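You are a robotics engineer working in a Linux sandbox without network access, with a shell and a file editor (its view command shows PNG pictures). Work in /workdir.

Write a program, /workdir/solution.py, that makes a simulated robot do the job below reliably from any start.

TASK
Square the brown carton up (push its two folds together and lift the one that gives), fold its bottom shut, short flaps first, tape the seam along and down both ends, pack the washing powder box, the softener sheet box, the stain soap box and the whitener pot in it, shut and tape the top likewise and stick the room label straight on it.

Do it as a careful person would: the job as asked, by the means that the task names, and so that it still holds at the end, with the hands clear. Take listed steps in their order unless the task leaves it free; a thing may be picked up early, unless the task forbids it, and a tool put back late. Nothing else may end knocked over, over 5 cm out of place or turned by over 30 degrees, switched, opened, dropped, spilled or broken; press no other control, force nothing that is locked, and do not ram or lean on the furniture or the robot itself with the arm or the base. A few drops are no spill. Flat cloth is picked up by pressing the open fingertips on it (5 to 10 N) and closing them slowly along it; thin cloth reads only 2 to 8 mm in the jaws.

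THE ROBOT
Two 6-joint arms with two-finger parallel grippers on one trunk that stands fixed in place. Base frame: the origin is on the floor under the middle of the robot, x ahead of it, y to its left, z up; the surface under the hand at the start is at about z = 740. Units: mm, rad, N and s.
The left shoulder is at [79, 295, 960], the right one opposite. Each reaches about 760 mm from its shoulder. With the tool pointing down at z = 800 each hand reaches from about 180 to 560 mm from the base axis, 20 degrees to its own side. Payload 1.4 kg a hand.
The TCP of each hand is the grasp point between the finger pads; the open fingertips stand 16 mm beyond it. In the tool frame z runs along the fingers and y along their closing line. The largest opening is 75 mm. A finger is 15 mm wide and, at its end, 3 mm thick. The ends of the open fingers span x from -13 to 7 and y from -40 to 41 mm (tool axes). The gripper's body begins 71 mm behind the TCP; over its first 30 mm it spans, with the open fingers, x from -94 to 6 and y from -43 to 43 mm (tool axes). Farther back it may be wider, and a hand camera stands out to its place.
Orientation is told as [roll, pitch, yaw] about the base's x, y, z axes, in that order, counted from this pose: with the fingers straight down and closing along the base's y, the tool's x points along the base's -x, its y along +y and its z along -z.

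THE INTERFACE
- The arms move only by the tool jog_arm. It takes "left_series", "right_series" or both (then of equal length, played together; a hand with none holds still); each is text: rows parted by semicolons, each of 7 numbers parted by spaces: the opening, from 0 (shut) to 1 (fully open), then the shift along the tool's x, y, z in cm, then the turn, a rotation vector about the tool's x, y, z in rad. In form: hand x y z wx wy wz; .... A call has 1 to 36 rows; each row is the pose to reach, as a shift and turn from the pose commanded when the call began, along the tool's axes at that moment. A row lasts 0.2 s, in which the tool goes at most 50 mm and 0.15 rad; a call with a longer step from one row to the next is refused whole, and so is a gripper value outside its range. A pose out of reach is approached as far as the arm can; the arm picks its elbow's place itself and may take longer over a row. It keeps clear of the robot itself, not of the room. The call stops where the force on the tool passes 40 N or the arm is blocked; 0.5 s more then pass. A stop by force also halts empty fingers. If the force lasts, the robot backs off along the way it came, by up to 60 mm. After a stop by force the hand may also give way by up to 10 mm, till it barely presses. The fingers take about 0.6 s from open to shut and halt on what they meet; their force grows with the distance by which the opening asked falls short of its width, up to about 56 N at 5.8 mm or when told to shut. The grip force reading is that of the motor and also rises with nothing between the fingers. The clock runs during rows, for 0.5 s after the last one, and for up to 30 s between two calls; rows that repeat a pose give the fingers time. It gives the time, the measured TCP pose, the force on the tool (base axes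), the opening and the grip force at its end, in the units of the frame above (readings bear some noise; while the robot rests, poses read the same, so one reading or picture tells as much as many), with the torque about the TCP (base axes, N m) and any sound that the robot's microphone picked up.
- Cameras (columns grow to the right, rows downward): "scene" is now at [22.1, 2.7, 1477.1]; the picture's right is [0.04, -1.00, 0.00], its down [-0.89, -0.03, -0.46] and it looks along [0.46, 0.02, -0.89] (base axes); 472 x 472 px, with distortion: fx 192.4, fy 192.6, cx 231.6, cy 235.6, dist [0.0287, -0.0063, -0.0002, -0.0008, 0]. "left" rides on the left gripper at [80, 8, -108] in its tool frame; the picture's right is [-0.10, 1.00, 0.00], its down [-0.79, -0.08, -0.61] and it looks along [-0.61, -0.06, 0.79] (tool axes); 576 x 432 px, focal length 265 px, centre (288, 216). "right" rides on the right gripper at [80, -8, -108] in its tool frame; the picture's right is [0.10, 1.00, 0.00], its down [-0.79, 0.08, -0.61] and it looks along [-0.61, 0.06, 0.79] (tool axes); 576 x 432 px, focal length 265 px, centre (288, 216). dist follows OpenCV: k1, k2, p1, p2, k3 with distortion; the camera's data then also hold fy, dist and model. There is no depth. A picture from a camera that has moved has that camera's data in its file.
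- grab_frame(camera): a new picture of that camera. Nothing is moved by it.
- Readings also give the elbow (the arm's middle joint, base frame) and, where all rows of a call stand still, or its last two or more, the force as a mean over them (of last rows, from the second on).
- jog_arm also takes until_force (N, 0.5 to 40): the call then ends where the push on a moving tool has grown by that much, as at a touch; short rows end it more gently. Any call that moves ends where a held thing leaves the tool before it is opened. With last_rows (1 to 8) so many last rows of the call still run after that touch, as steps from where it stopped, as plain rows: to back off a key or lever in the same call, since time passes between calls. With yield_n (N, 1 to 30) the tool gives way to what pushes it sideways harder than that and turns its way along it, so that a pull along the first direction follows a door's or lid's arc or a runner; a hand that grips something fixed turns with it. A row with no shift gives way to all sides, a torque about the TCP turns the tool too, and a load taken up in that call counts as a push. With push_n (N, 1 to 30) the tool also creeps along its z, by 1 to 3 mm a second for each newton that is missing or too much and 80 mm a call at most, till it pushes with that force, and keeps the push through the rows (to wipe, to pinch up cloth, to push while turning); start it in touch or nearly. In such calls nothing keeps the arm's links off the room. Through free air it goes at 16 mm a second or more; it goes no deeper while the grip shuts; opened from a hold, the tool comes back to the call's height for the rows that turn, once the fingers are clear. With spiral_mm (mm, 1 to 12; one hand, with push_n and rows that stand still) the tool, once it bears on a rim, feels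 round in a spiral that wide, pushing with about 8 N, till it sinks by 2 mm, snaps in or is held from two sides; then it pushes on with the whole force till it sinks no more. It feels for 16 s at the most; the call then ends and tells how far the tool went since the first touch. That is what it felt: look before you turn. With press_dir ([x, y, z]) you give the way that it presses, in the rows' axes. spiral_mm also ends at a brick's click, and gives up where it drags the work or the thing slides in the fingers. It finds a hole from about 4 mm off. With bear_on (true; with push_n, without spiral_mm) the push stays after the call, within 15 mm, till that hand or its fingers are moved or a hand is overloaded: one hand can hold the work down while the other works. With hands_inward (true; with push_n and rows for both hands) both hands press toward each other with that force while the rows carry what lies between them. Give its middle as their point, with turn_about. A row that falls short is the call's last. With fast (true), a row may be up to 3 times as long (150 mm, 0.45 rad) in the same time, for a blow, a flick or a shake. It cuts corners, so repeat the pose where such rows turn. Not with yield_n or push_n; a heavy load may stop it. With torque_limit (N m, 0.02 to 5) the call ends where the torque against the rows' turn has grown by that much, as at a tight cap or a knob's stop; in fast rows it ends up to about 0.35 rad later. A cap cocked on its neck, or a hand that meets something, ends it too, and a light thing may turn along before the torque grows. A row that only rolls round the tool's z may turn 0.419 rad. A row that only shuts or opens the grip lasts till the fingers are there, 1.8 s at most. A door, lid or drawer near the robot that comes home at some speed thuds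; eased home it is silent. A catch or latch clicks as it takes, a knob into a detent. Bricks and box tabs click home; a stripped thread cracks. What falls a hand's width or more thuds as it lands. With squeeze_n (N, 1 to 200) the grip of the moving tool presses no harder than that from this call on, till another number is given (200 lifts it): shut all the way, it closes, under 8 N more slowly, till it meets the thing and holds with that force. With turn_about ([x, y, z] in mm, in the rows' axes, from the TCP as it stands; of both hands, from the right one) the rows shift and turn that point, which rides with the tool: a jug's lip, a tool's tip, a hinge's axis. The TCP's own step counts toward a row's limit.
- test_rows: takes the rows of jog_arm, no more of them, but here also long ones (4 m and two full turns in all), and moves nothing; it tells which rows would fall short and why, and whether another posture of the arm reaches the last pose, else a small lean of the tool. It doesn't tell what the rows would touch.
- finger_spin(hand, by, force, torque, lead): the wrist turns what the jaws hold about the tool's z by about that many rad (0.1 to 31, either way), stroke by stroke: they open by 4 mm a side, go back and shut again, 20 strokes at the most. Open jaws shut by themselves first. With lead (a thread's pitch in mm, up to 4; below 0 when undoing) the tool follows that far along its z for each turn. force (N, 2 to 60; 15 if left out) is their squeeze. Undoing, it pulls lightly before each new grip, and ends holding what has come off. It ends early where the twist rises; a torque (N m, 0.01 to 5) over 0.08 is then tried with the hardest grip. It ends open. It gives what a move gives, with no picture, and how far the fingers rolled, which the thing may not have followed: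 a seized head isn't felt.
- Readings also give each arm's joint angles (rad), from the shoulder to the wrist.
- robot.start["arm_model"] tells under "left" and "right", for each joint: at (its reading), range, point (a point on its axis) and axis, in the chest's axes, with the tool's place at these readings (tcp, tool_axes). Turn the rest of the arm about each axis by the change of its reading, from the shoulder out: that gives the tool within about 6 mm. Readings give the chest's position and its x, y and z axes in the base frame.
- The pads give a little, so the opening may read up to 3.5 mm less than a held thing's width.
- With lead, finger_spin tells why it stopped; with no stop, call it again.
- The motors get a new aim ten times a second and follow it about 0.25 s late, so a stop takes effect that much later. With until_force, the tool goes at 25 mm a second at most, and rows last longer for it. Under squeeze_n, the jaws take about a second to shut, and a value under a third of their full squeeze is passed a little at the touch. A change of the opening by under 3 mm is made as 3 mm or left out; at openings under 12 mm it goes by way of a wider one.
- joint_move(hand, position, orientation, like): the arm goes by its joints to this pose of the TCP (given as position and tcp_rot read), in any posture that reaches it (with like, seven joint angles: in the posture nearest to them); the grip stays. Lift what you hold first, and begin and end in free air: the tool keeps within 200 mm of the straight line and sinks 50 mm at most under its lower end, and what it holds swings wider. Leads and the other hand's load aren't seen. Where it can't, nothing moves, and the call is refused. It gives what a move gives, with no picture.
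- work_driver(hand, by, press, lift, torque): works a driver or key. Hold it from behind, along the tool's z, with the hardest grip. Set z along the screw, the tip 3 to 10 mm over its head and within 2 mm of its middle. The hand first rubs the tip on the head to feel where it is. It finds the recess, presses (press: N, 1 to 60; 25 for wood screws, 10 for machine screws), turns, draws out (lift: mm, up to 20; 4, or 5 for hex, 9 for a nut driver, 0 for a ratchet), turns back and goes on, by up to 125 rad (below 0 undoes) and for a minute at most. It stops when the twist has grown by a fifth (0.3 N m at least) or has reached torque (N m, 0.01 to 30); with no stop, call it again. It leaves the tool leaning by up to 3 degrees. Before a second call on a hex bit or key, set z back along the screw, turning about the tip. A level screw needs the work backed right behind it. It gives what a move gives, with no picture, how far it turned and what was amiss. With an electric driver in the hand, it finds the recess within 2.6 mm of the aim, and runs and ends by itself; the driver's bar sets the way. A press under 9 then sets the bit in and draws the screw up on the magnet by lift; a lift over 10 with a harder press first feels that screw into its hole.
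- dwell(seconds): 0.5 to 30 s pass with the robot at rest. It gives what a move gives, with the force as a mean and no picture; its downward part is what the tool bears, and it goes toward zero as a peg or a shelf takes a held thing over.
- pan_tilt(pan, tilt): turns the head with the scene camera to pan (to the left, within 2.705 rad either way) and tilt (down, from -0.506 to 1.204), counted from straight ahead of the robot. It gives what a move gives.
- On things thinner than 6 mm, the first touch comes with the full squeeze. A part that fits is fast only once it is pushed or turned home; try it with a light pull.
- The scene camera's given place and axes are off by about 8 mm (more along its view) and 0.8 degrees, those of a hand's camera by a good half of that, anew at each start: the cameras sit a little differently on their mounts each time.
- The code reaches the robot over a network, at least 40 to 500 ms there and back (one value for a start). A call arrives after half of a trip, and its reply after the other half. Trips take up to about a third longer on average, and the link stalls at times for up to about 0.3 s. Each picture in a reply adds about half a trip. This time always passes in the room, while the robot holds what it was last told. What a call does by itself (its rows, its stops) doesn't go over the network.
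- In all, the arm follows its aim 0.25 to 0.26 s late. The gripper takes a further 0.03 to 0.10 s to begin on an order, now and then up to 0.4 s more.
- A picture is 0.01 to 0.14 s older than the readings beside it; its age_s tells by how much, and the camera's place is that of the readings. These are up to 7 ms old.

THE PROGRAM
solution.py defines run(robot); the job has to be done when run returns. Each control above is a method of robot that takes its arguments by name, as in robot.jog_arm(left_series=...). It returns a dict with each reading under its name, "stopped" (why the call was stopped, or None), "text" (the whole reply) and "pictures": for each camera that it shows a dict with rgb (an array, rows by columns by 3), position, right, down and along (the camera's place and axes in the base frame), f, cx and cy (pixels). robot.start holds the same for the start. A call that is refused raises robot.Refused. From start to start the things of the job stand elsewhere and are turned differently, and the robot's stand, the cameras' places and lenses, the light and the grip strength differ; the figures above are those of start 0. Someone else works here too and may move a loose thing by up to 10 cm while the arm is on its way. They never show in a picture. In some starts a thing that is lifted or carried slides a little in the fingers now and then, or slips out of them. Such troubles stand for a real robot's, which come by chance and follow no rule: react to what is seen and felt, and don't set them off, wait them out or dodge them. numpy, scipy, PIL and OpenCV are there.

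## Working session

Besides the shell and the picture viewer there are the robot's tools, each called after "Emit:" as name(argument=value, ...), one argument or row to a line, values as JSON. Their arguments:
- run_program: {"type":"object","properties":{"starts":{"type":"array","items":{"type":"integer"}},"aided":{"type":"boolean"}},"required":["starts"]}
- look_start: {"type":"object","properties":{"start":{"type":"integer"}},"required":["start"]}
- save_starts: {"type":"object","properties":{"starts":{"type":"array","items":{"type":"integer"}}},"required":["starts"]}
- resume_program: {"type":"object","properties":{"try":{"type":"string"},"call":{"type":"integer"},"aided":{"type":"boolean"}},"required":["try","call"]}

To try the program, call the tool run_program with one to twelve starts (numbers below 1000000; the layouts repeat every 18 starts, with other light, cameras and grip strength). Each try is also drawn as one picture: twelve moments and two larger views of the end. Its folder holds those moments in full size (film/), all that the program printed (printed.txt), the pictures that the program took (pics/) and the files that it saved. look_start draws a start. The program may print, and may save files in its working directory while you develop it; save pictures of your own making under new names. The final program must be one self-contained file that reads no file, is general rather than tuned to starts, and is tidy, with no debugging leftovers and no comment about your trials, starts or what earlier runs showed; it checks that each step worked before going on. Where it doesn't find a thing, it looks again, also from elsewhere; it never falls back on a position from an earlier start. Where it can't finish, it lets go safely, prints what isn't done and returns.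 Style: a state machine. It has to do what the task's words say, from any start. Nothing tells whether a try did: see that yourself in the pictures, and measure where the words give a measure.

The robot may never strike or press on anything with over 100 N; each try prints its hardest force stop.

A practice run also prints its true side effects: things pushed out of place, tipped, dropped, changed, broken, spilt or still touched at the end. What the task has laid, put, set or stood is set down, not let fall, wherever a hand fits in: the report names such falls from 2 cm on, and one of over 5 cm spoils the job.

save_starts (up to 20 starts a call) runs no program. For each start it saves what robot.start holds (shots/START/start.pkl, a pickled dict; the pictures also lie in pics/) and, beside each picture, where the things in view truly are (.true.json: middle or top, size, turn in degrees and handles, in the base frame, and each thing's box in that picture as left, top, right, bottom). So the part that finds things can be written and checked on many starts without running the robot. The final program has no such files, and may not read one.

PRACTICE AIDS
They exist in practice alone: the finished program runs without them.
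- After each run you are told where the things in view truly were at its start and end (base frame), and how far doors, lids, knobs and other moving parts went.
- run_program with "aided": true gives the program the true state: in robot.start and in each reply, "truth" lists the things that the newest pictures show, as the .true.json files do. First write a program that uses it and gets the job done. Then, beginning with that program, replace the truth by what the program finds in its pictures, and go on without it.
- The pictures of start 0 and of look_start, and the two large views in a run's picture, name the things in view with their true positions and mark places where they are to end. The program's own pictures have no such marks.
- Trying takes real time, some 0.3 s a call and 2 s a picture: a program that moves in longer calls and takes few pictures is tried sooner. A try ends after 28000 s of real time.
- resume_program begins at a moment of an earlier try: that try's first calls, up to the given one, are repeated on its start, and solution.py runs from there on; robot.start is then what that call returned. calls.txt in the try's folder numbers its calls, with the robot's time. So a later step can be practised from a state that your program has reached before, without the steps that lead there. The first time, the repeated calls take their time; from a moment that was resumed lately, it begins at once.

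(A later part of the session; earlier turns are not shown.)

```bash
cd /workdir && cat src/d_job.py
```

```text
# ---------------------------------------------------------------- the job

FOLD = (LONG + SHORT) / 2 - 1
STANDING = TABLE + FLAP + HEIGHT / 2
CREASE_LEAN = {NEAR: 24, FAR: 14}
LONG_FOLD = ((-35, 62, 0), (-12, 58, 0), (0, 58, 1), (12, 56, 2), (24, 51, 4), (36, 41, 5), (45, 30, 5), (51, 16, 5),
             (53, 4, 5))
LID = HEIGHT / 2 + 4
END = LONG / 2 + 14
GUN_WEIGHT, GRIP_STIFFNESS, TAPE_PRESS = 4.0, 35.0, 8.0
CLAMP_FORCE, GOODS_SQUEEZE = 4.0, 14
PACK_LEAN, FLOOR = -12, HEIGHT / 2 - 3
HANDLE = vec(-50, -17, 0)
DRAG_GRIP = Aim(vec(-74, -17, 3), tool(0, 8))
WORK_GRIP = Aim(HANDLE + 8 * vec(sin(15), 0, -cos(15)), frame(vec(sin(15), 0, -cos(15)), EX))
SEEN_TIPS = np.array([(4.3, -39.1, 16), (4.3, 39.1, 16)])


class Job:
    """The steps of the job. Each step checks its result and returns the step that comes next."""

    def __init__(self, robot):
        self.rig = Rig(robot)
        self.left, self.right = self.rig.left, self.rig.right
        self.flat = None
        self.carton = None
        self.busy = np.zeros((0, 2))
        self.spot = None
        self.pinched_at = 20
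        self.gun_home = None
        self.gun_rest = None
        self.hold = None
        self.roller_shift, self.give = np.zeros(3), np.zeros(3)
        self.brace = None
        self.laid = None
        self.packed = []
        self.places = {}
        self.tries = Counter()

    # ------------------------------------------------------------ getting ready

    def blocks(self):
        return [LOW_THINGS] + ([self.carton.bulk()] if self.carton else [])

    def park(self, *names):
        self.rig.travel(self.blocks(), **{name: replace(self.rig.parked(name), gap=self.rig.arms[name].aim.gap)
                                          for name in names or self.rig.arms})

    def get_ready(self):
        self.rig.call('pan_tilt', pan=0, tilt=HEAD_TILT)
        self.rig.unsure.update(self.rig.arms)
        self.park()
        view = self.rig.snap('scene')
        self.rig.whites['scene'] = view.white = table_grey([view])
        self.flat = self.find_flat(view)
        return self.calibrate

    def find_flat(self, view):
        """Where the flat carton lies: x, y and yaw."""
        def scene(x):
            return [(view, flat_faces(*x), CARD_FACE)]

        def slots(x):
            lines = grid([*range(-112, -55, 6), *range(58, 115, 6)], range(27, 44, 2), [12]) @ rz(x[2]).T
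            light = view.sample(view.brightness(), view.project(lines + (x[0], x[1], TABLE))).reshape(-1, 9)
            return np.median(np.ptp(light, axis=1))

        for points in view.patches(BROWN, TABLE + 12, 35000)[:3]:
            (x, y), (a, b), angle = cv2.minAreaRect(points[:, :2].astype(np.float32))
            around = grid(range(-45, 31, 15), range(-60, 61, 15), range(-12, 13, 6))
            around += x, y, wrap(angle + 90 * (a > b), 180)
            fit = fit_outlines(scene, best_overlap(scene, around), (20, 20, 6), (8, 5, 3, 3))
            if fit.good(0.45, 14):
                turned = np.r_[fit.x[:2], wrap(fit.x[2] + 180)]
                return turned if slots(turned) > 1.5 * slots(fit.x) else fit.x
        raise Trouble('the flat carton is not to be seen')

    def calibration_aims(self, arm, count=7):
        """Poses that show the flat carton from very different postures."""
        middle = vec(*self.flat[:2], TABLE)
        aims = [self.rig.looking(arm, middle, pointing(-arm.side * azimuth, dip, roll), distance)
                for azimuth, dip, roll, distance in grid((0, 35, 70, 100), (30, 50, 70), (-80, -40, 0, 40, 80),
                                                         (320, 400))]
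        aims = [aim for aim in aims if arm.room(aim, self.rig.fixed + self.blocks()) > 30
                and PLATFORM.distance(np.linspace(aim.at(arm.camera()), middle - 70 * EX, 20)).min() > 15]
        angles = np.array([joints_for(arm.side, aim.p, aim.R)[0] for aim in aims]) * (2, 2, 2, 1, 1, 0.6)
        apart = np.linalg.norm(angles[:, None] - angles, axis=2)
        chosen = [int(apart.sum(1).argmin())]
        while len(chosen) < count:
            chosen.append(int(apart[chosen].min(0).argmax()))
        order = min(itertools.permutations(chosen), key=lambda way: apart[way[:-1], way[1:]].sum())
        return [aims[i] for i in order]

    def calibrate(self):
        """Find the errors of the joints and the cameras from pictures of the flat carton."""
        rig, views, tips = self.rig, {}, {}
        for name, arm in rig.arms.items():
            views[name], lags = [], []
            for aim in self.calibration_aims(arm):
                rig.travel(self.blocks(), **{name: aim})
                views[name].append(rig.snap(name))
                lags.append((joints_for(arm.side, *arm.sent)[0] - arm.q) * arm.way)
            self.park(name)
            arm.friction = np.clip((np.median(lags, axis=0) * 3 + FRICTION) / 4, 0.6 * FRICTION, 1.4 * FRICTION)
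            rig.whites[name], tips[name] = table_grey(views[name]), fingertips(views[name])
            for view in views[name]:
                view.white = rig.whites[name]
        above = rig.snap('scene')
        before, self.flat = self.flat, self.find_flat(above)
        if np.abs(self.flat - before).max() > 3:
            raise Trouble('the carton was moved')

        def scene(x):
            faces = flat_faces(*x[:3])
            items = [(above.nudged(x[3:9]), faces, CARD_FACE)]
            for (name, arm), own in zip(rig.arms.items(), x[9:].reshape(2, 12)):
                items += [(rig.hand_view(arm, view, own[:6] / 1000, own[6:]), faces, CARD_FACE)
                          for view in views[name]]
            return items

        def tip_misses(x):
            misses = [views[name][0].posed(*views[name][0].mounted).nudged(own[6:]).project(SEEN_TIPS) - tips[name]
                      for name, own in zip(rig.arms, x[9:].reshape(2, 12))]
            return np.tile(np.ravel(misses), 8)

        spread = np.r_[20, 20, 5, 4, 4, 6, 8, 8, 8, ([25] * 6 + [2.5, 2.5, 4, 5, 5, 5]) * 2]
        fit = fit_outlines(scene, np.r_[self.flat, np.zeros(30)], spread, (45, 35, 25, 18, 12, 8, 5, 3, 3), tip_misses)
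        if not fit.good(0.55):
            raise Trouble('the pictures of the carton do not agree')
        self.flat, rig.scene_error = fit.x[:3], fit.x[3:9]
        for arm, own in zip(rig.arms.values(), fit.x[9:].reshape(2, 12)):
            arm.offset, arm.mount = own[:6] / 1000, own[6:]
            arm.aim = replace(arm.now(), gap=arm.aim.gap)
        self.map_table(above.nudged(rig.scene_error))
        return self.place_flat

    def map_table(self, view):
        """Note where the table is taken up by other things than the carton, and where the board leans."""
        light = cv2.GaussianBlur(np.log(view.brightness() + 0.05), (0, 0), 0.7)
        marked = np.hypot(*np.gradient(light)) > 0.045
        marked |= np.linalg.norm(cv2.GaussianBlur(view.chroma(), (0, 0), 1.2), axis=2) > 0.13
        ignored = cv2.dilate(view.paint(flat_faces(*self.flat)), np.ones((13, 13), np.uint8))
        marked &= cv2.dilate(view.hidden | ignored, np.ones((3, 3), np.uint8)) == 0
        _, labels, stats, _ = cv2.connectedComponentsWithStats(marked.astype(np.uint8))
        marked &= stats[labels, cv2.CC_STAT_AREA] > 20
        points = view.on_level(np.argwhere(marked)[:, ::-1].astype(float), TABLE)[:, :2]
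        self.busy = points[(np.abs(points - (480, 0)) < (320, 550)).all(1)]
        ahead = self.busy[(self.busy[:, 0] > 480) & (np.abs(self.busy[:, 1] + 60) < 120), 0]
        if len(ahead):
            foot = vec(np.percentile(ahead, 2), -60, TABLE)
            self.rig.fixed = [PLATFORM, MAST, Block(foot + ry(40) @ vec(40, 0, 160), ry(40), vec(40, 270, 170))]

    def free_place(self, wish, leeway, areas):
        """The place nearest to the wish around which these areas (least x and y, greatest x and y) are bare."""
        def cost(place):
            off = self.busy - place
            return norm(place - wish) + sum(np.maximum(0, np.c_[off - area[:2], area[2:] - off].min(1)).sum()
                                            for area in np.array(areas))
        return min(grid(*(np.arange(-way, way + 1, 10) for way in leeway)) + wish, key=cost)

    # ------------------------------------------------------------ squaring the carton

    def place_flat(self):
        """Slide the flat carton under two fingertips to where there is room to open it."""
        goal = self.free_place(vec(400, -60), (10, 90), [(-135, -200, 135, 200), (-45, -275, 40, 235)])
        self.spot = vec(*self.free_place(vec(400, -35), (20, 40), [(-135, -100, 135, 100)]), TABLE)
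        for _ in range(10):
            x, y, yaw = self.flat
            if np.abs(goal - (x, y)).max() < 12 and abs(yaw) < 3:
                return self.open_carton
            turn, start = float(np.clip(-yaw, -28, 28)), vec(x, y, TABLE)
            ahead = float(np.clip((400 - x) / 2, -35, 55))

            def tips(t, height, press=0):
                aims = {}
                for name, arm in self.rig.arms.items():
                    first = start + rz(-turn / 2) @ vec(ahead, arm.side * 100, 0)
                    last = vec(*goal, TABLE) + rz(turn / 2) @ vec(ahead, arm.side * 100, 0)
                    force = press * (0.5 * (t > 0) * unit(last - first) - UP)
                    R = tool(0, -10, turn * (t - 0.5) - arm.side * 10)
                    aims[name] = put(first + (last - first) * t + UP * height, R, CLOSED, force)
                return aims

            self.rig.travel(self.blocks(), **tips(0, 100))
            self.rig.move(**tips(0, 25))
            self.rig.move(rows=3, **tips(0, 11, 6))
            self.rig.move(pace=15, rows=2, hold=2, **tips(1, 11, 6))
            self.rig.move(rows=2, hold=0, **tips(1, 14))
            self.rig.move(rows=3, hold=0, **tips(1, 100))
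            self.stand_back()
            self.flat = self.find_flat(self.rig.snap('scene'))
        raise Trouble('the flat carton does not slide')

    def stand_back(self, *names):
        """Take hands out of the view from above."""
        goals = {}
        for name in names or self.rig.arms:
            arm = self.rig.arms[name]
            goals[name] = Aim(vec(370, self.spot[1] + arm.side * 290, 960), tool(0, -15, -10 * arm.side))
        self.rig.travel(self.blocks(), **goals)

    def open_carton(self):
        """Push the two folds together, lift the left one and bring it up until the tube stands on a short wall.

        The right fold rests a little above the table. It gives most easily to a fingertip's edge at its middle,
        so one right finger stands on the table and holds the other at that height.
        """
        rig, Y = self.rig, rz(self.flat[2])
        side, middle = Y[:, 1], vec(*self.flat[:2], TABLE)
        jaws, tilt = ((17, 23), (14, 23), (CLOSED, 5), (21, 23))[self.tries['opening'] % 4]
        self.tries['opening'] += 1

        def at(y, z, x=-20):
            return middle + Y @ vec(x, y, z)

        def lifter(out, height, force=(0, 0, 0)):
            return put(at(FOLD + out - height ** 2 / 440, height), Y @ tool(-30), 40, force, finger(40))

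        def pusher(out, height, force=(0, 0, 0)):
            return put(at(-FOLD - 3 - out, height + jaws * sin(tilt)), Y @ ry(-6) @ tool(tilt), jaws, force,
                       finger(jaws))

        def tips():
            return [arm.now().at(finger(arm.width)) for arm in (self.left, self.right)]

        def outs():
            return (tips()[0] - middle) @ side - FOLD, (middle - tips()[1]) @ side - FOLD - 3

        def squeeze(push, height):
            flex = 0.3 * (push - 7)
            rig.move(rows=2, left=lifter(left_out - flex, height, push * (UP * (height - 20) / 370 - side)),
                     right=pusher(right_out - flex, floor, push * (side - 0.1 * UP)))
            if sum(outs()) < left_out + right_out - 20 - 2 * flex:
                raise Trouble('a finger slipped over its fold')

        def raised(corner, push, shift=0.0, lift=0.0, lean=5.0):
            foot = at(-FOLD - 4 + shift + lift * cos(corner), lift)
            top = at(-FOLD + SHORT + shift + LONG * cos(corner), 2 + LONG * sin(corner), -20 * ramp(corner, 90, 45))
            grip = top - (2 + 14 * ramp(corner, 45, 95)) * (side * cos(corner) + UP * sin(corner))
            along, k, early = unit(foot - top), ramp(corner, 18, 90), ramp(corner, 40, 18)
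            wide, narrow = 40 + 26 * ramp(corner, 45, 80), CLOSED + (jaws - CLOSED) * early
            lean += (tilt - 5) * early
            return dict(left=put(grip + 2 * side * ramp(corner, 45, 95), Y @ ry(-25 * k) @ tool(-30), wide,
                                 push * along, finger(wide)),
                        right=put(foot + UP * narrow * sin(lean), Y @ ry(-6 - 4 * k) @ tool(lean), narrow,
                                  -push * (along @ side) * side + (2 if lift else -2) * UP, finger(narrow)))

        rig.travel(self.blocks(), left=lifter(20, 100), right=pusher(20, 100))
        rig.move(left=lifter(14, 25), right=pusher(16, 25))
        rig.move(rows=3, left=lifter(12, 0, -3 * UP), right=pusher(14, 0, -3 * UP))
        floor = tips()[1][2] - TABLE - jaws * sin(tilt)
        if max(floor, tips()[0][2] - TABLE) > 5:
            raise Trouble('a finger did not get down to the table')
        for _ in range(2):
            left_out, right_out = outs()
            slack = max(0, left_out + right_out + 6) / 2
            rig.move(rows=4, left=lifter(left_out - slack, 0, -7 * side - 2.5 * UP),
                     right=pusher(right_out - slack, 0, 7 * side - 2.5 * UP))
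        left_out, right_out = outs()
        if left_out + right_out < -30:
            raise Trouble('a finger slipped over its fold')
        for push, height in ((10, 14), (14, 26), (21, 30)):
            squeeze(push, height)
        while push < 30 and max(norm(arm.force) for arm in rig.arms.values()) < (27 if tilt > 5 else 33):
            push, height = push + 3, height + 1.5
            squeeze(push, height)
        squeeze(push - 4, 48)
        squeeze(16, 62)
        middle = middle + side * (left_out - right_out) / 2
        for corner, push in ((20, 12), (25, 8), (35, 6), (45, 4)):
            rig.move(rows=3, **raised(corner, push))
        if not 320 < norm(np.subtract(*tips())) < 359 + left_out + right_out:
            for height in (110, 70, 30, 6):
                rig.move(rows=3, left=lifter(height ** 2 / 1100, height, -4 * side))
            raise Trouble('the fold did not give')
        rig.move(rows=3, **raised(56, 3))
        rig.move(rows=3, **raised(64, 1))
        rig.move(rows=3, **raised(66, 1, -5, 26, 12))
        if tips()[1][2] < TABLE + floor + 13:
            rig.move(rows=2, **raised(66, 0, -5, 38, 12))
        shift = self.spot[1] + 135 - middle[1]
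        for station in ((72, 1, shift / 2, 26, 25), (80, 1, shift, 26, 35), (89, 1, shift, 24, 45),
                        (97, 1, shift, 22, 50)):
            rig.move(rows=3, pace=20, hold=0, **raised(*station))

        top = at(-FOLD + SHORT + shift + LONG * cos(97) - 50, 3 + LONG * sin(97), 0)
        rig.move(rows=4, left=put(top, Y @ ry(-25) @ tool(-20), 66, -7 * UP, finger(66, -1)))
        rig.move(rows=3, right=[self.right.aim.shifted(-40 * side + 15 * UP).slack(),
                                self.right.aim.shifted(-100 * side + 130 * UP).slack()])
        self.carton = Carton(at(-FOLD + SHORT / 2 + shift + LONG / 2 * cos(99), 2 + LONG / 2 * sin(99), 0),
                             Y @ ry(-90), 99)
        return self.stand_up

    def see_carton(self, views, prior, spread=(25, 25, 10, 0.01), around=((0, 0, 0, 0),), flaps=()):
        """The carton that fits the pictures best.

        It may differ from the prior in x, y, yaw and corner, and in the angles of the upper flaps that are named.
        """
        def shape(x):
            upper = vec(*prior.upper)
            upper[list(flaps)] += x[4:]
            return replace(prior, centre=prior.centre + vec(x[0], x[1], 0), R=rz(x[2]) @ prior.R,
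                           corner=prior.corner + x[3], upper=tuple(upper))

        def scene(x):
            faces, roof = shape(x).faces(), shape(x).roof()
            return [(view, faces, BROWN) for view in views] + [(view, roof, CARD_FACE) for view in views if roof]

        start = best_overlap(lambda x: scene(x)[:len(views)], np.pad(around, ((0, 0), (0, len(flaps)))))
        fit = fit_outlines(scene, start, (*spread, *[15] * len(flaps)), (16, 10, 7, 5, 3, 3)[2 - len(views):])
        return shape(fit.x), fit

    def flap_pinch(self, carton, gap, back=0.0, tilt=0.0):
        """The right hand's slanting hold on the upper far flap."""
        up = vec(sin(tilt), 0, cos(tilt))
        R = carton.R @ frame(EY * sin(55) - up * cos(55), -EY * cos(55) - up * sin(55))
        place = carton.flap_point(FAR, -47 * sin(0.7 * tilt), 47 * cos(0.7 * tilt), self.pinched_at)
        return put(place + carton.R @ up * back, R, gap, point=vec(0, 0, 10))

    def take_upper_flap(self, tube):
        """Pinch the flap that points at the robot from the top of the carton, which stands on an end."""
        rig, self.pinched_at = self.rig, 20
        rig.travel([LOW_THINGS] + tube.panels(), right=self.flap_pinch(tube, 60, 75, 22))
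        rig.move(pace=15, right=self.flap_pinch(tube, 60, 0, 22))
        self.pinch_flap()

    def pinch_flap(self):
        self.rig.move(rows=5, right=replace(self.right.aim, gap=PINCH))
        if self.right.width < 1.6:
            raise Trouble('the right hand missed the flap')

    def swing_up(self, tube, hanging):
        """Turn the carton by a quarter turn, so that the flap in the right hand points up."""
        way = []
        for t in np.linspace(0, 1, 13)[1:]:
            centre = tube.centre + (hanging.centre - tube.centre) * t + UP * 40 * sin(180 * t) ** 0.6
            R = rz(tube.yaw * (1 - t) + hanging.yaw * t) @ ry(90 * t - 90)
            way.append(self.flap_pinch(Carton(centre, R, tube.corner + (hanging.corner - tube.corner) * t), PINCH, 0,
                                       22 - 14 * ramp(t, 0, 0.35)))
        self.rig.move(right=way)
        self.carton = hanging

    def let_go_of_flap(self):
        hold = replace(self.right.now(), gap=30)
        self.rig.move(rows=3, right=hold)
        self.rig.move(hold=0, right=hold.shifted(-75 * hold.R[:, 2]))

    def stand_up(self):
        """Take the tube by a short bottom flap and turn it so that its bottom is up."""
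        tube, _ = self.see_carton([self.rig.snap('scene')], self.carton, (8, 12, 4, 5),
                                  grid([0], range(-40, 41, 10), [0], range(-10, 16, 5)))
        self.carton = tube
        self.take_upper_flap(tube)
        top = self.left.aim.slack()
        self.rig.move(rows=3, hold=0, left=[top.shifted(by) for by in (8 * UP, vec(0, 25, 40), vec(0, 200, 40))])
        self.swing_up(tube, Carton(vec(self.spot[0] - 20, self.spot[1], STANDING + 35), LEVEL, 60))
        return self.square_up

    def square_up(self):
        """Bend the hanging tube far past square with a finger inside, so that it springs back to square."""
        rig, tube = self.rig, self.carton
        seen, _ = self.see_carton([rig.snap('scene')], tube, (10, 20, 4, 15),
                                  grid([0], range(-60, 61, 15), [0], (-12, 0, 12, 24)))
        self.pinched_at += (tube.flap_point(FAR, 0, 0) - seen.flap_point(FAR, 0, 0))[1]

        def bent(corner):
            return replace(tube, corner=corner)

        def inside(corner, inward, up=22):
            return put(bent(corner).flap_point(LEFT, inward, up, -60), pointing(-70, 52, 60), CLOSED)

        rig.move(pace=20, right=self.flap_pinch(tube, PINCH, 0, 8))
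        rig.travel(self.blocks(), left=inside(60, 55, 115))
        rig.move(rows=3, hold=0, left=inside(60, 55))
        corners = (60, 75, 90, 105, 120, 135, 145, 153)
        rig.move(pace=20, left=[inside(c, 9) for c in corners],
                 right=[self.flap_pinch(bent(c), PINCH, 0, 8) for c in corners])
        rig.wait(3)
        corners = (140, 120, 100, 88)
        rig.move(pace=25, left=[inside(c, 9 + 40 * ramp(c, 120, 88)) for c in corners],
                 right=[self.flap_pinch(bent(c), PINCH, 0, 8) for c in corners])
        rig.move(left=[inside(88, 49, 115), inside(88, -130, 115)], hold=0)
        self.carton = Carton(self.spot + UP * (STANDING - TABLE), LEVEL)
        rig.move(pace=20, right=[self.flap_pinch(self.carton, PINCH, 0, 8).shifted(25 * UP),
                                 self.flap_pinch(self.carton, PINCH, 0, 0)])
        self.carton, fit = self.see_carton([rig.snap('scene')], self.carton, (15, 25, 5, 15),
                                           grid([0], (-15, 0, 15), [0], (-15, 0, 15)))
        return self.fold_short_flaps

    # ------------------------------------------------------------ folding flaps

    def over_flap(self, index, inward, up, gap, lean, tilt=6, force=0):
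        """One finger at a point over a short flap, the other one towards the outside of the wall."""
        carton, side = self.carton, 1 if index == NEAR else -1
        R = carton.R @ ry(-lean) @ rx(-side * tilt) @ tool(0, 0, -90 * side)
        return put(carton.flap_point(index, inward, up, (42 - 0.5 * max(0, tilt - 6)) * side), R, gap,
                   force * carton.flap_push(index, inward, up), finger(gap))

    def crease(self, index):
        """The end of the fold of a short flap: the jaws squeeze it towards its wall, so that it stays level."""
        return [self.over_flap(index, inward, up, gap, CREASE_LEAN[index], 6, force) for inward, up, gap, force in
                ((53, 0, OPEN, 4), (51, -18, OPEN, 5), (46, -35, OPEN, 5), (36, -36, 55, 3), (27, -36, 40, 1),
                 (20, -36, 28, 0))]

    @staticmethod
    def resisting(arm, way):
        """Aims that keep a hand where it is against the other hand's level push along a way."""
        place = arm.now().at(TIP)
        return [put(place, arm.aim.R, arm.aim.gap, -aim.load[:3] * (1, 1, 0)) for aim in way]

    def fold_near_flap(self, lead_in):
        """Fold and crease the near flap while the right hand holds the far one."""
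        rig = self.rig
        way = [self.over_flap(NEAR, inward, up, gap, lean, 6, force) for inward, up, gap, lean, force in lead_in +
               [(20, 54, OPEN, 31, 3), (32, 47, OPEN, 29, 4), (43, 34, OPEN, 27, 4), (50, 17, OPEN, 25, 4)]]
        way += self.crease(NEAR)
        rig.travel([LOW_THINGS] + self.carton.panels(), left=way.pop(0))
        rig.follow(left=way, right=self.resisting(self.right, way), repeats=1)
        rig.wait(1)

    def fold_far_flap(self, ending):
        """Let go of the far flap and fold it while the left hand holds the carton."""
        rig = self.rig
        self.let_go_of_flap()
        rig.move(right=[self.over_flap(FAR, -30, 92, 14, 15, 48), self.over_flap(FAR, -28, 58, 14, 15, 35)])
        way = [self.over_flap(FAR, inward, up, 14, 15, tilt, force) for inward, up, tilt, force in
               ((-12, 58, 35, 0), (5, 57, 33, 2), (20, 54, 30, 3), (32, 47, 25, 4), (43, 34, 18, 4))] + ending
        rig.follow(right=way, left=self.resisting(self.left, way), repeats=1)

    def leave_creases(self, *names):
        ends = {name: NEAR if name == 'left' else FAR for name in names}
        self.rig.move(rows=4, **{name: self.over_flap(index, 46, -35, OPEN, CREASE_LEAN[index])
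                                 for name, index in ends.items()})
        self.rig.move(pace=25, hold=0, **{name: [self.over_flap(index, 53, 25, OPEN, CREASE_LEAN[index]),
                                                 self.over_flap(index, 70, 95, OPEN, CREASE_LEAN[index] + 3, 42)]
                                          for name, index in ends.items()})

    def fold_short_flaps(self):
        self.fold_near_flap([(-35, 62, OPEN, 35, 0), (-8, 58, OPEN, 35, 0), (8, 57, OPEN, 33, 2)])
        self.fold_far_flap([self.over_flap(FAR, 50, 17, 45, 15, 11, 4)] + self.crease(FAR))
        self.rig.wait(8)
        self.leave_creases('left', 'right')
        self.carton = replace(self.carton, upper=(88, 88, 0, 0))
        self.stand_back()
        self.carton, fit = self.see_carton([self.rig.snap('scene')], self.carton, (20, 20, 10, 8))
        return self.fold_long_flaps

    def on_long_flap(self, name, stations, along=0):
        """A fingertip at points over the long flap on that hand's side."""
        carton, index = self.carton, LEFT if name == 'left' else RIGHT
        return [put(carton.flap_point(index, inward, up, along),
                    pointing(carton.yaw / 2 - 75 * self.rig.arms[name].side, 18 + 12 * ramp(inward, 0, 50)), CLOSED,
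                    force * carton.flap_push(index, inward, up)) for inward, up, force in stations]

    def fold_long_flaps(self):
        """Push both long flaps shut with a fingertip each."""
        ways = {name: self.on_long_flap(name, LONG_FOLD) for name in self.rig.arms}
        self.rig.travel(self.blocks(), **{name: way.pop(0) for name, way in ways.items()})
        self.rig.follow(1, **ways)
        return self.leave_long_flaps()

    def leave_long_flaps(self, along=0):
        rig, way = self.rig, ((40, 42, 0), (-20, 90, 0))
        rig.wait(3)
        rig.move(hold=0, left=self.on_long_flap('left', way, along), right=self.on_long_flap('right', way))
        self.carton = replace(self.carton, upper=(90, 90, 52, 52))
        self.stand_back()
        self.carton, fit = self.see_carton([rig.snap('scene')], self.carton, (20, 20, 10, 0.01 if self.packed else 4))
        return self.take_gun
```

```bash
cd /workdir && cat src/e_tape.py src/f_turn.py
```

```text
    # ------------------------------------------------------------ the tape gun

    def see_gun(self, views, guess, spread):
        fit = fit_outlines(lambda x: gun_scene(views, lying_gun(*x)), guess, spread,
                           (5, 3, 3) if views[0].from_above else (30, 20, 12, 8, 5, 3))
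        return fit.x if fit.good(0.2, 18) else None

    def find_gun(self):
        """Where the gun lies on its side: x, y and yaw."""
        view = self.rig.snap('scene')
        guesses = []
        for points in view.patches(ORANGE, GUN_LEVEL + 24, 3000)[:3]:
            hub = (points.min(0) + points.max(0)) / 2
            guesses += [np.r_[(hub - rz(yaw) @ HUB)[:2] + (x, y), yaw]
                        for x, y, yaw in grid((-20, 0, 20), (-20, 0, 20), range(-180, 180, 10))]
        if guesses:
            best = best_overlap(lambda x: gun_scene([view], lying_gun(*x))[:1], guesses)
            found = self.see_gun([view], best, (15, 15, 8))
            if found is not None:
                return found
        raise Trouble('the tape gun is not to be seen')

    def grip_gun(self, place, grip):
        """Close the right hand on the gun's handle; gives where the gun lies."""
        rig = self.rig
        above = lying_gun(*place).carry(grip).shifted(75 * UP, gap=OPEN)
        rig.travel(self.blocks(), right=above)
        place = self.see_gun([rig.snap('right')], place, (15, 15, 6))
        if place is None:
            raise Trouble('the tape gun is not where it was')
        aim = replace(lying_gun(*place).carry(grip), gap=60)
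        rig.move(pace=25, hold=0, right=aim.shifted(25 * UP))
        rig.follow(2, right=[aim])
        rig.move(rows=4, right=replace(self.right.aim, gap=PINCH))
        if not 18 < self.right.width < 27:
            raise Trouble('the right hand missed the handle')
        return place

    def let_go_of_gun(self):
        self.right.carry()
        self.hold = None
        aim = replace(self.right.now(), gap=60)
        self.rig.move(rows=3, hold=0, right=aim)
        self.rig.move(pace=25, right=aim.shifted(100 * UP))

    def drag_gun(self, place, goal):
        """Slide and turn the gun on the table."""
        place = self.grip_gun(place, DRAG_GRIP)
        grip = lying_gun(*place).inverse().carry(replace(self.right.now(), gap=PINCH))
        way = [lying_gun(*(place + (goal - place) * t)).carry(grip) for t in np.linspace(0, 1, 9)[1:]]
        self.rig.move(pace=20, hold=0, right=way)
        self.rig.follow(2, right=way[-1:])
        self.let_go_of_gun()

    def see_hold(self, lifted=True):
        """Find how the gun sits in the right hand: how deep while it lies flat, how it has turned when lifted."""
        view, hand = self.rig.snap('right'), self.right.now()
        before = self.hold if lifted else WORK_GRIP.inverse()

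        def slid(x):
            turn = from_rotvec(np.radians(x[3:]))
            return before.carry(Aim(HANDLE - turn @ HANDLE + x[:3], turn))

        fit = fit_outlines(lambda x: gun_scene([view], hand.carry(slid(x))), np.zeros(6),
                           (4, 1, 0.7, 1, 2.5, 2) if lifted else (10, 1, 6, 1, 0.4, 2), (45, 30, 20, 12, 8, 5, 3))
        if not fit.good(0.3, 15):
            raise Trouble('the gun sits badly in the hand')
        self.hold = hold = slid(fit.x)
        self.right.carry(hold.p + GUN_POINTS @ hold.R.T, GUN_WEIGHT, hold.at(20 * EX), hold.at(ROLLER))

    def take_gun(self):
        """Pick up the gun; it is first turned on the table so that the wrist can roll it round the carton."""
        rig = self.rig
        self.park('right')
        place = self.find_gun()
        if self.gun_home is None:
            self.gun_home = place
            x, y = np.clip(place[:2], (330, -470), (390, -430))
            self.gun_rest = vec(x, y, heading(vec(x - 80, y + 245)) + 85)
        if self.right.room(lying_gun(*place).carry(WORK_GRIP), rig.fixed) < 20:
            self.drag_gun(place, self.gun_rest)
            place = self.gun_rest
        self.grip_gun(place, WORK_GRIP)
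        self.see_hold(lifted=False)
        rig.move(pace=20, right=self.right.aim.shifted(110 * UP))
        return self.tape_far_end

    def lay_gun_down(self):
        rig = self.rig
        aim = replace(lying_gun(*self.gun_rest).carry(self.hold.inverse()), gap=PINCH)
        rig.travel(self.blocks(), right=aim.shifted(100 * UP))
        rig.move(pace=20, hold=0, right=aim.shifted(20 * UP))
        rig.move(rows=4, right=replace(aim, load=np.r_[-5 * UP, 0, 0, 0]))
        self.let_go_of_gun()
        return self.return_gun if self.packed else self.tip_over

    def return_gun(self):
        self.drag_gun(self.gun_rest, self.gun_home)
        return None

    # ------------------------------------------------------------ taping

    def roller_at(self, place, push=np.zeros(3), tilt=None):
        """The gun with its roller's axis at a place given from the middle of the seam."""
        carton, (x, _, z) = self.carton, place
        if tilt is None:
            tilt = np.interp(x, (-124, -100, 50, 110, 124), (36, 39, 70, 76, 82)) + max(0, -z) / 10 * (x > 0)
        R, push = carton.R @ ry(tilt) @ rx(90), carton.R @ push
        lever = R @ (ROLLER - HANDLE)
        self.give = np.cross(np.cross(lever, push), lever) / 1000 / GRIP_STIFFNESS
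        return put(carton.at(*(place + LID * UP + self.roller_shift)) + self.give, R @ self.hold.R.T, PINCH, push,
                   self.hold.at(ROLLER))

    def roller_now(self):
        place = self.right.now().at(self.hold.at(ROLLER)) - self.give
        return (place - self.carton.centre) @ self.carton.R - LID * UP - self.roller_shift

    def steer(self, place, push=np.zeros(3), tilt=None, rows=2):
        """One step with the gun, while the left hand takes up its push along the seam."""
        aims, rips = dict(right=self.roller_at(place, push, tilt)), self.rig.heard['rip']
        if self.brace:
            aims['left'] = self.brace(-0.8 * push[0])
            self.left.extra = np.zeros(3)
        self.rig.track(rows=rows, pressing=True, **aims)
        if self.right.width < 15:
            raise Trouble('the gun slipped out of the hand')
        now = self.roller_now()
        if self.rig.heard['rip'] > rips:
            self.laid = now
        return now

    def hover(self, *places):
        """Take the roller through the air."""
        for place in places:
            now = self.steer(vec(*place))
        for _ in range(2):
            if norm(now - places[-1]) > 5:
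                now = self.steer(vec(*places[-1]))

    def press_on(self, place, inward):
        self.steer(place, 2.5 * inward)
        self.laid = self.steer(place, TAPE_PRESS * inward, rows=3)
        return self.laid

    def ease(self, back):
        """Take the load off the roller where it is."""
        self.right.extra = np.zeros(3)
        return self.steer(self.roller_now() + 3 * back, rows=5)

    def roll(self, end, inward):
        """Roll tape on up to the end. It is heard as it goes down; where it is not, the roller is off the seam."""
        way, sidesteps = np.cross(EY, inward), [10, -20, 30, -40]
        left = (end - self.roller_now()) @ way
        for _ in range(40):
            left = max(0, left - (22 if left > 45 else 11))
            now = self.steer(end - left * way, TAPE_PRESS * inward + 1.2 * way)
            if self.rig.heard['snap']:
                raise Trouble('the tape tore')
            if (now - end) @ inward > 25:
                return now
            if (now - self.laid) @ way > 29:
                if not sidesteps:
                    raise Trouble('the tape does not stick')
                left = (end - self.laid) @ way
                self.ease(-way)
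                self.roller_shift[1] += sidesteps.pop(0)
                self.hover(end - left * way - 7 * inward)
                self.press_on(end - left * way, inward)
            elif (now - end) @ way > -4:
                return now
        raise Trouble('the roller does not get on')

    def sight_past_gun(self):
        view, gun = self.rig.snap('scene'), self.right.now().carry(self.hold)
        view.hide([gun.p + GUN_POINTS @ gun.R.T], 3)
        carton, fit = self.see_carton([view], self.carton, (8, 2, 1, 0.01))
        if fit.good(0.4):
            self.carton = carton

    def astride(self, z, gap=38, down=0, ahead=0):
        """The left fingers on both long flaps at the near end."""
        carton = self.carton
        return put(carton.at(-78, 0, LID + z), pointing(carton.yaw, 52), gap, carton.R @ vec(ahead, 0, -down))

    def behind(self, z, down=0, ahead=0):
        """The left fingers on the seam at the far end."""
        carton = self.carton
        return put(carton.at(70, 0, LID + z), pointing(carton.yaw - 75, 50), CLOSED, carton.R @ vec(ahead, 0, -down))

    def tape_far_end(self):
        """Hold the long flaps shut and roll tape up the far end."""
        rig, self.roller_shift = self.rig, np.zeros(3)
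        rig.travel(self.blocks(), right=self.roller_at(vec(50, 0, 75)))
        self.see_hold()
        rig.travel(self.blocks(), left=self.astride(80, 60))
        rig.follow(1, left=[self.astride(*station) for station in ((45, 60), (30, 56, 4), (15, 44, 9), (0, 38, 15))],
                   pressing=True)
        self.carton = replace(self.carton, upper=(90, 90, 90, 90))
        rig.move(hold=0, right=[self.roller_at(vec(END + 24, 0, 30), tilt=74), self.roller_at(vec(END + 24, 0, -20))])
        self.hover((END + 18, 0, -50), (END + 10, 0, -50))
        rig.heard.clear()
        self.brace = lambda ahead: self.astride(0, 38, 15, ahead)
        self.press_on(vec(END, 0, -54), -EX)
        self.roller_shift[0] += np.clip(self.roll(vec(END, 0, -13), -EX)[0] - END, -15, 15)
        self.ease(-UP)
        self.brace = None
        return self.tape_seam

    def tape_seam(self):
        """Roll the tape along the seam, while the left hand changes over to behind the gun."""
        rig = self.rig
        self.hover((END + 5, 0, 2), (END, 0, 18), (100, 0, 19))
        self.roller_shift[2] += np.clip(self.press_on(vec(100, 0, 12), -UP)[2] - 12, -15, 15)
        self.roll(vec(50, 0, 12), -UP)
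        rig.move(rows=3, left=[self.astride(0), self.astride(35)])
        rig.move(left=self.astride(45).shifted(190 * EY))
        self.stand_back('left')
        self.roller_shift[2] += self.roll(vec(-66, 0, 12), -UP)[2] - 12
        self.sight_past_gun()
        rig.travel(self.blocks(), left=self.behind(50))
        rig.follow(1, left=[self.behind(15), self.behind(0, 15)], pressing=True)
        now = self.roll(vec(-98, 0, 12), -UP)
        self.roller_shift[2] += np.clip(now[2] - 12, -6, 6)
        return self.tape_near_end

    def tape_near_end(self):
        """Roll the tape down the near end, and tip the gun forward to cut it."""
        rig = self.rig
        if self.ease(EX)[2] > 0:
            self.hover((-END + 8, 0, 18), (-END - 6, 0, 8), (-END - 7, 0, -13))
        else:
            self.hover((-END - 7, 0, -13))
        self.brace = lambda ahead: self.behind(0, 15, ahead)
        self.press_on(vec(-END, 0, -13), EX)
        self.roll(vec(-END, 0, -54), EX)
        for tilt in range(44, 75, 5):
            self.steer(vec(-END, 0, -54), TAPE_PRESS * EX, tilt)
            if rig.heard['snap']:
                break
        self.right.extra = np.zeros(3)
        self.steer(vec(-END - 3, 0, -50), tilt=tilt, rows=4)
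        self.brace = None
        rig.move(hold=0, right=[self.roller_at(vec(-END - 18, 0, -40), tilt=60),
                                self.roller_at(vec(-END - 18, 0, 45), tilt=65)])
        rig.move(left=[self.behind(0), self.behind(60)])
        self.stand_back('left')
        if not rig.heard['snap']:
            raise Trouble('the tape was not cut')
        return self.lay_gun_down

    # ------------------------------------------------------------ turning the carton over

    def look_at_carton(self):
        view = self.rig.snap('scene')
        carton, fit = self.see_carton([view], self.carton, (20, 20, 10, 0.01),
                                      grid((-30, 0, 30), (-30, 0, 30), (-12, 0, 12), [0]))
        if not fit.good(0.35):
            raise Trouble('the carton is not as it should be')
        self.carton = carton
        return view

    def clamp(self, place, yaw, out=0, force=0):
        """The shut fingers of both hands on the long walls. They only hold there if they are nearly level."""
        aims = {}
        for name, arm in self.rig.arms.items():
            side = rz(yaw) @ EY * arm.side
            R = rz(yaw) @ ry(-60) @ frame(vec(0, -arm.side * cos(24), -sin(24)), UP) @ rz(10 * arm.side)
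            aims[name] = put(place + side * (SHORT / 2 + 6 + out), R, CLOSED, -force * side)
        return aims

    def tip_over(self):
        """Lift the carton's near end between both hands, and roll it over its far flap onto its far end."""
        rig = self.rig
        self.park('right')
        self.look_at_carton()
        axle, yaw = vec(-55, 0, -2), self.carton.yaw
        start, edge = self.carton.at(*axle), vec(LONG / 2 + CARD, 0, TABLE - STANDING)
        goal = vec(430, self.spot[1], TABLE + edge[0])
        foot = goal + ry(90) @ edge

        def rolled(angle, lift):
            return self.clamp(foot + ry(angle) @ (axle - edge) + lift * UP, -3, 0, CLAMP_FORCE)

        rig.travel(self.blocks(), **self.clamp(start + 70 * UP, yaw, 60))
        rig.move(hold=0, **self.clamp(start, yaw, 30))
        rig.follow(1, **{name: [aim] for name, aim in self.clamp(start, yaw, 10).items()})
        for aims in (*(self.clamp(start + rise * UP, yaw, 0, CLAMP_FORCE) for rise in (0, 30, 60, 80, 100)),
                     rolled(58, 14), rolled(50, 6), *(rolled(angle, -5) for angle in (54, 63, 72, 81, 90))):
            rig.track(rows=4, pressing=True, **aims)
        end = foot + ry(90) @ (axle - edge)
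        rig.move(rows=4, hold=0, **self.clamp(end, -3, 5))
        rig.move(rows=3, hold=0, **self.clamp(end + 10 * UP, -3, 70))
        self.carton = Carton(goal, rz(-3) @ ry(-90), lower=(90, 90, 90, 90))
        self.stand_back()
        view = self.look_at_carton()
        mouth, top = (self.carton.centre + grid(*axes) @ self.carton.R.T
                      for axes in (((65, 80), (-40, 0, 40), [HEIGHT / 2 + FLAP]), ([LONG / 2], (-50, 50), (0, 50, 100))))
        if view.light(mouth) > 0.6 * view.light(top):
            raise Trouble('the carton did not turn over')
        return self.turn_upright

    def turn_upright(self):
        """Take the carton by its upper flap and set it down on its taped bottom."""
        rig, tube = self.rig, self.carton
        self.take_upper_flap(tube)
        upright = replace(tube, centre=vec(*self.spot[:2], TABLE + LID), R=LEVEL)
        self.swing_up(tube, replace(upright, centre=upright.centre + 35 * UP))
        rig.move(pace=15, right=self.flap_pinch(upright, PINCH))
        self.carton = upright
        self.look_at_carton()
        return self.bend_near_flap_out

    def bend_near_flap_out(self):
        """Bend the near flap outward, so that the hand's camera has room over the carton."""
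        rig = self.rig
        rig.travel(self.blocks(), left=self.over_flap(NEAR, 35, 105, CLOSED, -8))
        rig.move(left=self.over_flap(NEAR, 30, 56, CLOSED, -8), hold=0)
        way = [self.over_flap(NEAR, inward, up, CLOSED, -8, 6, -force) for inward, up, force in
               ((8, 56, 0), (-10, 55, 2), (-26, 49, 3), (-39, 39, 4), (-49, 24, 4), (-54, 6, 4), (-54, -12, 4))]
        rig.follow(left=way, right=self.resisting(self.right, way), repeats=1)
        rig.wait(3)
        rig.move(pace=25, left=[self.over_flap(NEAR, -45, 35, CLOSED, -8), self.over_flap(NEAR, -20, 105, CLOSED, -8)])
        self.carton = replace(self.carton, upper=(-55, 0, 0, 0))
        self.let_go_of_flap()
        self.park('right')
        self.look_into_carton()
        if self.carton.upper[NEAR] > -35:
            raise Trouble('the near flap sprang back')
        return self.pack
```

```bash
cd /workdir && cat src/g_pack.py src/z_run.py dev/build.py dev/dry2.py dev/stubs.py
```

```text
    # ------------------------------------------------------------ packing

    def look_into_carton(self):
        """Find the open carton as the left hand sees it."""
        rig = self.rig
        rig.travel(self.blocks(), left=rig.looking(self.left, self.carton.at(-30, 0, 50), tool(0, -15, -25), 330))
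        views = [rig.snap('left'), rig.snap('scene')]
        carton, fit = self.see_carton(views, self.carton, (15, 15, 6, 0.01),
                                      grid((-30, 0, 30), (-30, 0, 30), (-10, 0, 10), [0]), [NEAR])
        if not fit.good(0.3):
            raise Trouble('the open carton is not as it should be')
        self.carton = carton
        return views

    def see_good(self, view, good):
        """Where a good lies in a picture: x, y and yaw, or None."""
        def scene(x):
            return [(view, good.coloured(good.lying(*x)), (PRINTED, good.colour))]

        length, width, height = good.size
        for points in view.patches(good.colour, TABLE + height, 0.25 * length * width)[:3]:
            middle = (points.min(0) + points.max(0)) / 2
            around = grid(range(-12, 13, 6), range(-12, 13, 6), [0] if good.round else range(-90, 90, 10))
            fit = fit_outlines(scene, best_overlap(scene, around + (*middle[:2], 0)), (12, 12, 8),
                               (4, 3, 3) if view.from_above else (14, 9, 6, 4, 3))
            if fit.good(0.45, 6):
                return fit.x
        return None

    def find_good(self, good):
        """Look for a good from above, and if need be with the left hand's camera."""
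        rig = self.rig
        self.park('left')
        view = rig.snap('scene')
        for other in GOODS[len(self.packed):]:
            self.places[other] = self.see_good(view, other)
        for x, y in ((380, 330), (560, 300), (420, 120)):
            if self.places[good] is None:
                rig.travel(self.blocks(), left=rig.looking(self.left, vec(x, y, TABLE), tool(0, -22, -30), 400))
                self.places[good] = self.see_good(rig.snap('left'), good)
        if self.places[good] is None:
            raise Trouble(f'the {good.name} is not to be seen')

    def grip_for(self, good, place):
        """The hold across a good that the arm reaches and that leans most nearly as it must in the carton."""
        blocks = self.rig.fixed + [TABLE_TOP, self.carton.bulk()]
        for other, spot in self.places.items():
            if other not in (good, *self.packed) and spot is not None:
                pose = other.lying(*spot)
                blocks.append(Block(pose.p, pose.R, vec(*other.size) / 2))
        tips = good.lying(*place).at(UP * (good.size[2] / 2 - (22 if good.round else 16)))
        options = []
        for turn, lean, roll in grid(range(0, 360, 20 if good.round else 180), range(-47, 24, 5), (0, -8, 8, -16, 16)):
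            aim = put(tips, rz(place[2] + turn) @ tool(roll, lean), min(OPEN, good.size[1] + 22))
            options.append((abs(lean - PACK_LEAN) + 2 * abs(roll) + abs(wrap(place[2] + turn + 20)) / 30, aim))
        for _, aim in sorted(options, key=lambda option: option[0]):
            if min(self.left.room(aim.shifted(rise * UP), blocks[:len(blocks) if rise else 4]) - least
                   for rise, least in ((0, 4), (25, 4), (70, 10))) > 0:
                return aim
        raise Trouble(f'the {good.name} is out of reach')

    def pick_good(self, good):
        """Take a good from where it lies; gives its pose in the hand."""
        rig = self.rig
        if self.places.get(good) is None:
            self.find_good(good)
        for _ in range(3):
            guess = self.places[good]
            aim = self.grip_for(good, guess)
            rig.travel(self.blocks(), left=aim.shifted(70 * UP - 25 * aim.R[:, 2], gap=OPEN))
            place = self.places[good] = self.see_good(rig.snap('left'), good)
            if place is None:
                raise Trouble(f'the {good.name} is not where it was')
            if norm(place[:2] - guess[:2]) < 25 and abs(wrap(place[2] - guess[2], 180)) < 20:
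                break
        aim = self.grip_for(good, place)
        rig.move(pace=25, hold=0, left=aim.shifted(35 * UP))
        rig.follow(2, left=[aim.shifted(25 * UP), aim])
        rig.grip(self.left, GOODS_SQUEEZE)
        hand, pose = self.left.now(), good.lying(*place)
        ahead = np.cross(hand.R[:, 1], UP)
        hold = hand.inverse().carry(Aim(pose.p, frame(np.cross(ahead, hand.R[:, 1]), ahead)))
        hold.p[1] = 0
        self.left.carry(hold.p + np.vstack(good.faces()[:2]) @ hold.R.T, 1.0, hold.p)
        self.places[good] = None
        self.check_holding(good)
        rig.move(pace=20, left=self.left.aim.shifted(70 * UP))
        self.check_holding(good)
        return hold

    def check_holding(self, good):
        if abs(self.left.width - good.size[1] + 1) > 6:
            raise Trouble(f'the {good.name} is not in the hand')

    def pack(self):
        """Put the next good into the carton: two lie side by side in its middle, and the other two on them."""
        rig, good = self.rig, GOODS[len(self.packed)]
        hold = self.pick_good(good)
        carton, (aside, under) = self.carton, good.seat
        lean = np.clip(np.degrees(np.arcsin(hold.R[0, 2])), -15 - under / 3.5, -7)

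        def over(rise, gap=PINCH, press=0):
            high = ramp(rise + under, 90, 225)
            R = carton.R @ rx(np.sign(aside) * 12) @ tool(0, lean + (-30 - lean) * high)
            foot = carton.at(12 - (lean - PACK_LEAN) * 1.2 - 45 * high, aside * (1 - 0.6 * ramp(rise, 45, 100)),
                             under + rise - FLOOR)
            depth = (R @ hold.p)[2] - (self.left.carried @ R.T)[:, 2].min()
            return put(foot + depth * UP, R, gap, -press * UP, hold.p)

        rig.travel(self.blocks(), left=over(225 - under))
        self.check_holding(good)
        rig.move(pace=25, hold=0, left=[over(160 - under), over(100)])
        rig.follow(1, left=[over(70), over(45)])
        rig.follow(left=[over(22, press=0.5), over(8, press=1), over(0, press=3)], rows=3, pressing=True)
        self.check_holding(good)
        way_out = [over(rise, good.size[1] + 9) for rise in (0, 45, 100, 160 - under, 225 - under)]
        self.left.carry()
        self.packed.append(good)
        rig.move(rows=3, left=replace(self.left.now(), gap=way_out[0].gap))
        rig.move(pace=25, hold=0, left=way_out[1:])
        self.look_into_carton()
        return self.pack if len(self.packed) < len(GOODS) else self.shut_top

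    def shut_top(self):
        """Fold the top shut. The goods leave no room to crease the far flap, so it is held till a long one covers it."""
        rig, carton, self.pinched_at = self.rig, self.carton, 10
        self.stand_back('left')
        rig.travel([LOW_THINGS] + carton.panels(), right=self.flap_pinch(carton, 60, 85, 8))
        rig.move(pace=20, hold=0, right=self.flap_pinch(carton, 60, 30, 8))
        rig.follow(1, right=[self.flap_pinch(carton, 60, 0, 8)])
        self.pinch_flap()
        self.fold_near_flap([(-88, 62, CLOSED, 0, 0), (-86, 20, CLOSED, 0, 0), (-58, 26, CLOSED, 0, 2),
                             (-42, 42, CLOSED, 5, 3), (-24, 53, CLOSED, 12, 3), (-8, 58, 30, 22, 3), (8, 57, 60, 28, 3)])
        self.fold_far_flap([self.over_flap(FAR, 52, up, 14, 15, 18, 4) for up in (17, 4, -2)])
        rig.wait(1)
        self.leave_creases('left')
        self.carton = replace(carton, upper=(88, 90, 0, 0))
        for name in rig.arms:
            way = self.on_long_flap(name, LONG_FOLD, -35 * (name == 'left'))
            rig.travel([LOW_THINGS] + self.carton.panels(), **{name: way[0]})
            rig.follow(1, **{name: way[1:]})
            if name == 'left':
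                self.carton = replace(carton, upper=(90, 90, 0, 90))
                rig.move(pace=25, hold=0, right=[self.over_flap(FAR, 55, up, 14, 15, tilt)
                                                 for up, tilt in ((40, 25), (100, 42))])
        return self.leave_long_flaps(-35)

def run(robot):
    job = Job(robot)
    step = job.get_ready
    while step:
        step = step()
"""build.py [final | STOP_AT] [exp]: writes solution.py"""
import sys,glob
src=''.join(open(f).read() for f in sorted(glob.glob('/workdir/src/[a-y]_*.py')))
args=sys.argv[1:]; exp=open('/workdir/dev/exp.py').read() if 'exp' in args else ''
arg=([a for a in args if a!='exp']+[''])[0]
if arg=='final': out=src+open('/workdir/src/z_run.py').read()
else:
    open('/workdir/dev/prog.py','w').write(src+open('/workdir/dev/harness.py').read().replace('@STOP@',arg)+exp)
    out="import sys\nsys.path.insert(0,'/workdir/dev')\nsys.dont_write_bytecode=True\nimport shutil; shutil.copy('/workdir/dev/prog.py','prog.py')\nfrom prog import run\n"
open('/workdir/solution.py','w').write(out)
"""dry2.py start [first step]: geometric dry run; the arms do as told and things are where they are expected"""
import os,sys,pickle,json,glob; os.environ['DRY']='1'; sys.dont_write_bytecode=True; sys.path.insert(0,'/workdir/dev')
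import prog; from prog import *
n=sys.argv[1] if len(sys.argv)>1 else '0'
class Fake:
    class Refused(Exception): pass
    def __init__(s): s.start=pickle.load(open(f'/workdir/shots/{n}/start.pkl','rb')); s.t=0
    def __getattr__(s,c):
        def f(**k):
            s.t+=k.get('seconds',.65)+.2*max(k.get(h+'_series','').count(';')+1 for h in ('left','right')); Dev.clock=s.t
            return dict(text='clock',stopped=None,pictures=s.start['pictures'])
        return f
_p=Rig.play
def play(s,steps):
    _p(s,steps)
    for a in s.arms.values(): a.q=joints_for(a.side,a.aim.p,a.aim.R)[0]-a.offset+PLAY*a.way; a.width=a.aim.gap or 2.6
Rig.play=play
rb=Fake(); TR={t['name']:t for f in glob.glob(f'/workdir/shots/{n}/pics/*true.json') for t in json.load(open(f))['things']}
def find_flat(s,v):
    if s.spot is not None: return vec(400,-60,0)
    c=TR.get('brown carton',dict(centre=[470,-60,0],yaw=-90)); a=c['yaw']+90; return np.r_[(vec(*c['centre'])-75*rz(a)[:,1])[:2],a]
Job.find_flat=find_flat; Job.map_table=lambda s,v:setattr(s.rig,'fixed',[PLATFORM,MAST,Block(vec(550,-60,740)+ry(40)@vec(40,0,160),ry(40),vec(40,270,170))])
prog.fingertips=lambda v:np.zeros((2,2)); prog.best_overlap=lambda s,c:min(c,key=norm)
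if os.path.exists('/workdir/dev/stubs.py'): exec(open('/workdir/dev/stubs.py').read())
os.chdir('/tmp'); run(rb)


GUNS={0:(320,-430,-10),1:(457,-474,4),6:(399,-333,8),12:(341,-372,-3),4:(348,-452,10),2:(300,-474,-17),3:(475,-340,17),5:(300,-335,17)}
def find_gun(s): return vec(*GUNS[int(n)]) if s.gun_rest is None else s.gun_rest
Job.find_gun=find_gun
_pl=Rig.play
def play2(s,steps):
    _pl(s,steps)
    if s.right.aim.gap==0 and caller().startswith(('grip_gun','drag_gun','take_gun','tape','lay_','hover','roll','press_on','ease','return_g')): s.right.width=22
Rig.play=play2
_st=Job.steer
def steer(s,place,push=np.zeros(3),tilt=None,rows=2):
    r=_st(s,place,push,tilt,rows)
    if tilt and tilt>=54 and place[0]<-100: s.rig.heard['snap']+=1
    s.laid=r
    return r
Job.steer=steer
View.light=lambda s,p: float(p[:,2].min()>955)

def see_good(s,view,g):
    t=TR.get(g.name); return vec(*t['centre'][:2],wrap(t['yaw']+(90 if g.size[0]==72 else 0),180))
Job.see_good=see_good; Job.check_holding=lambda s,g:None
```

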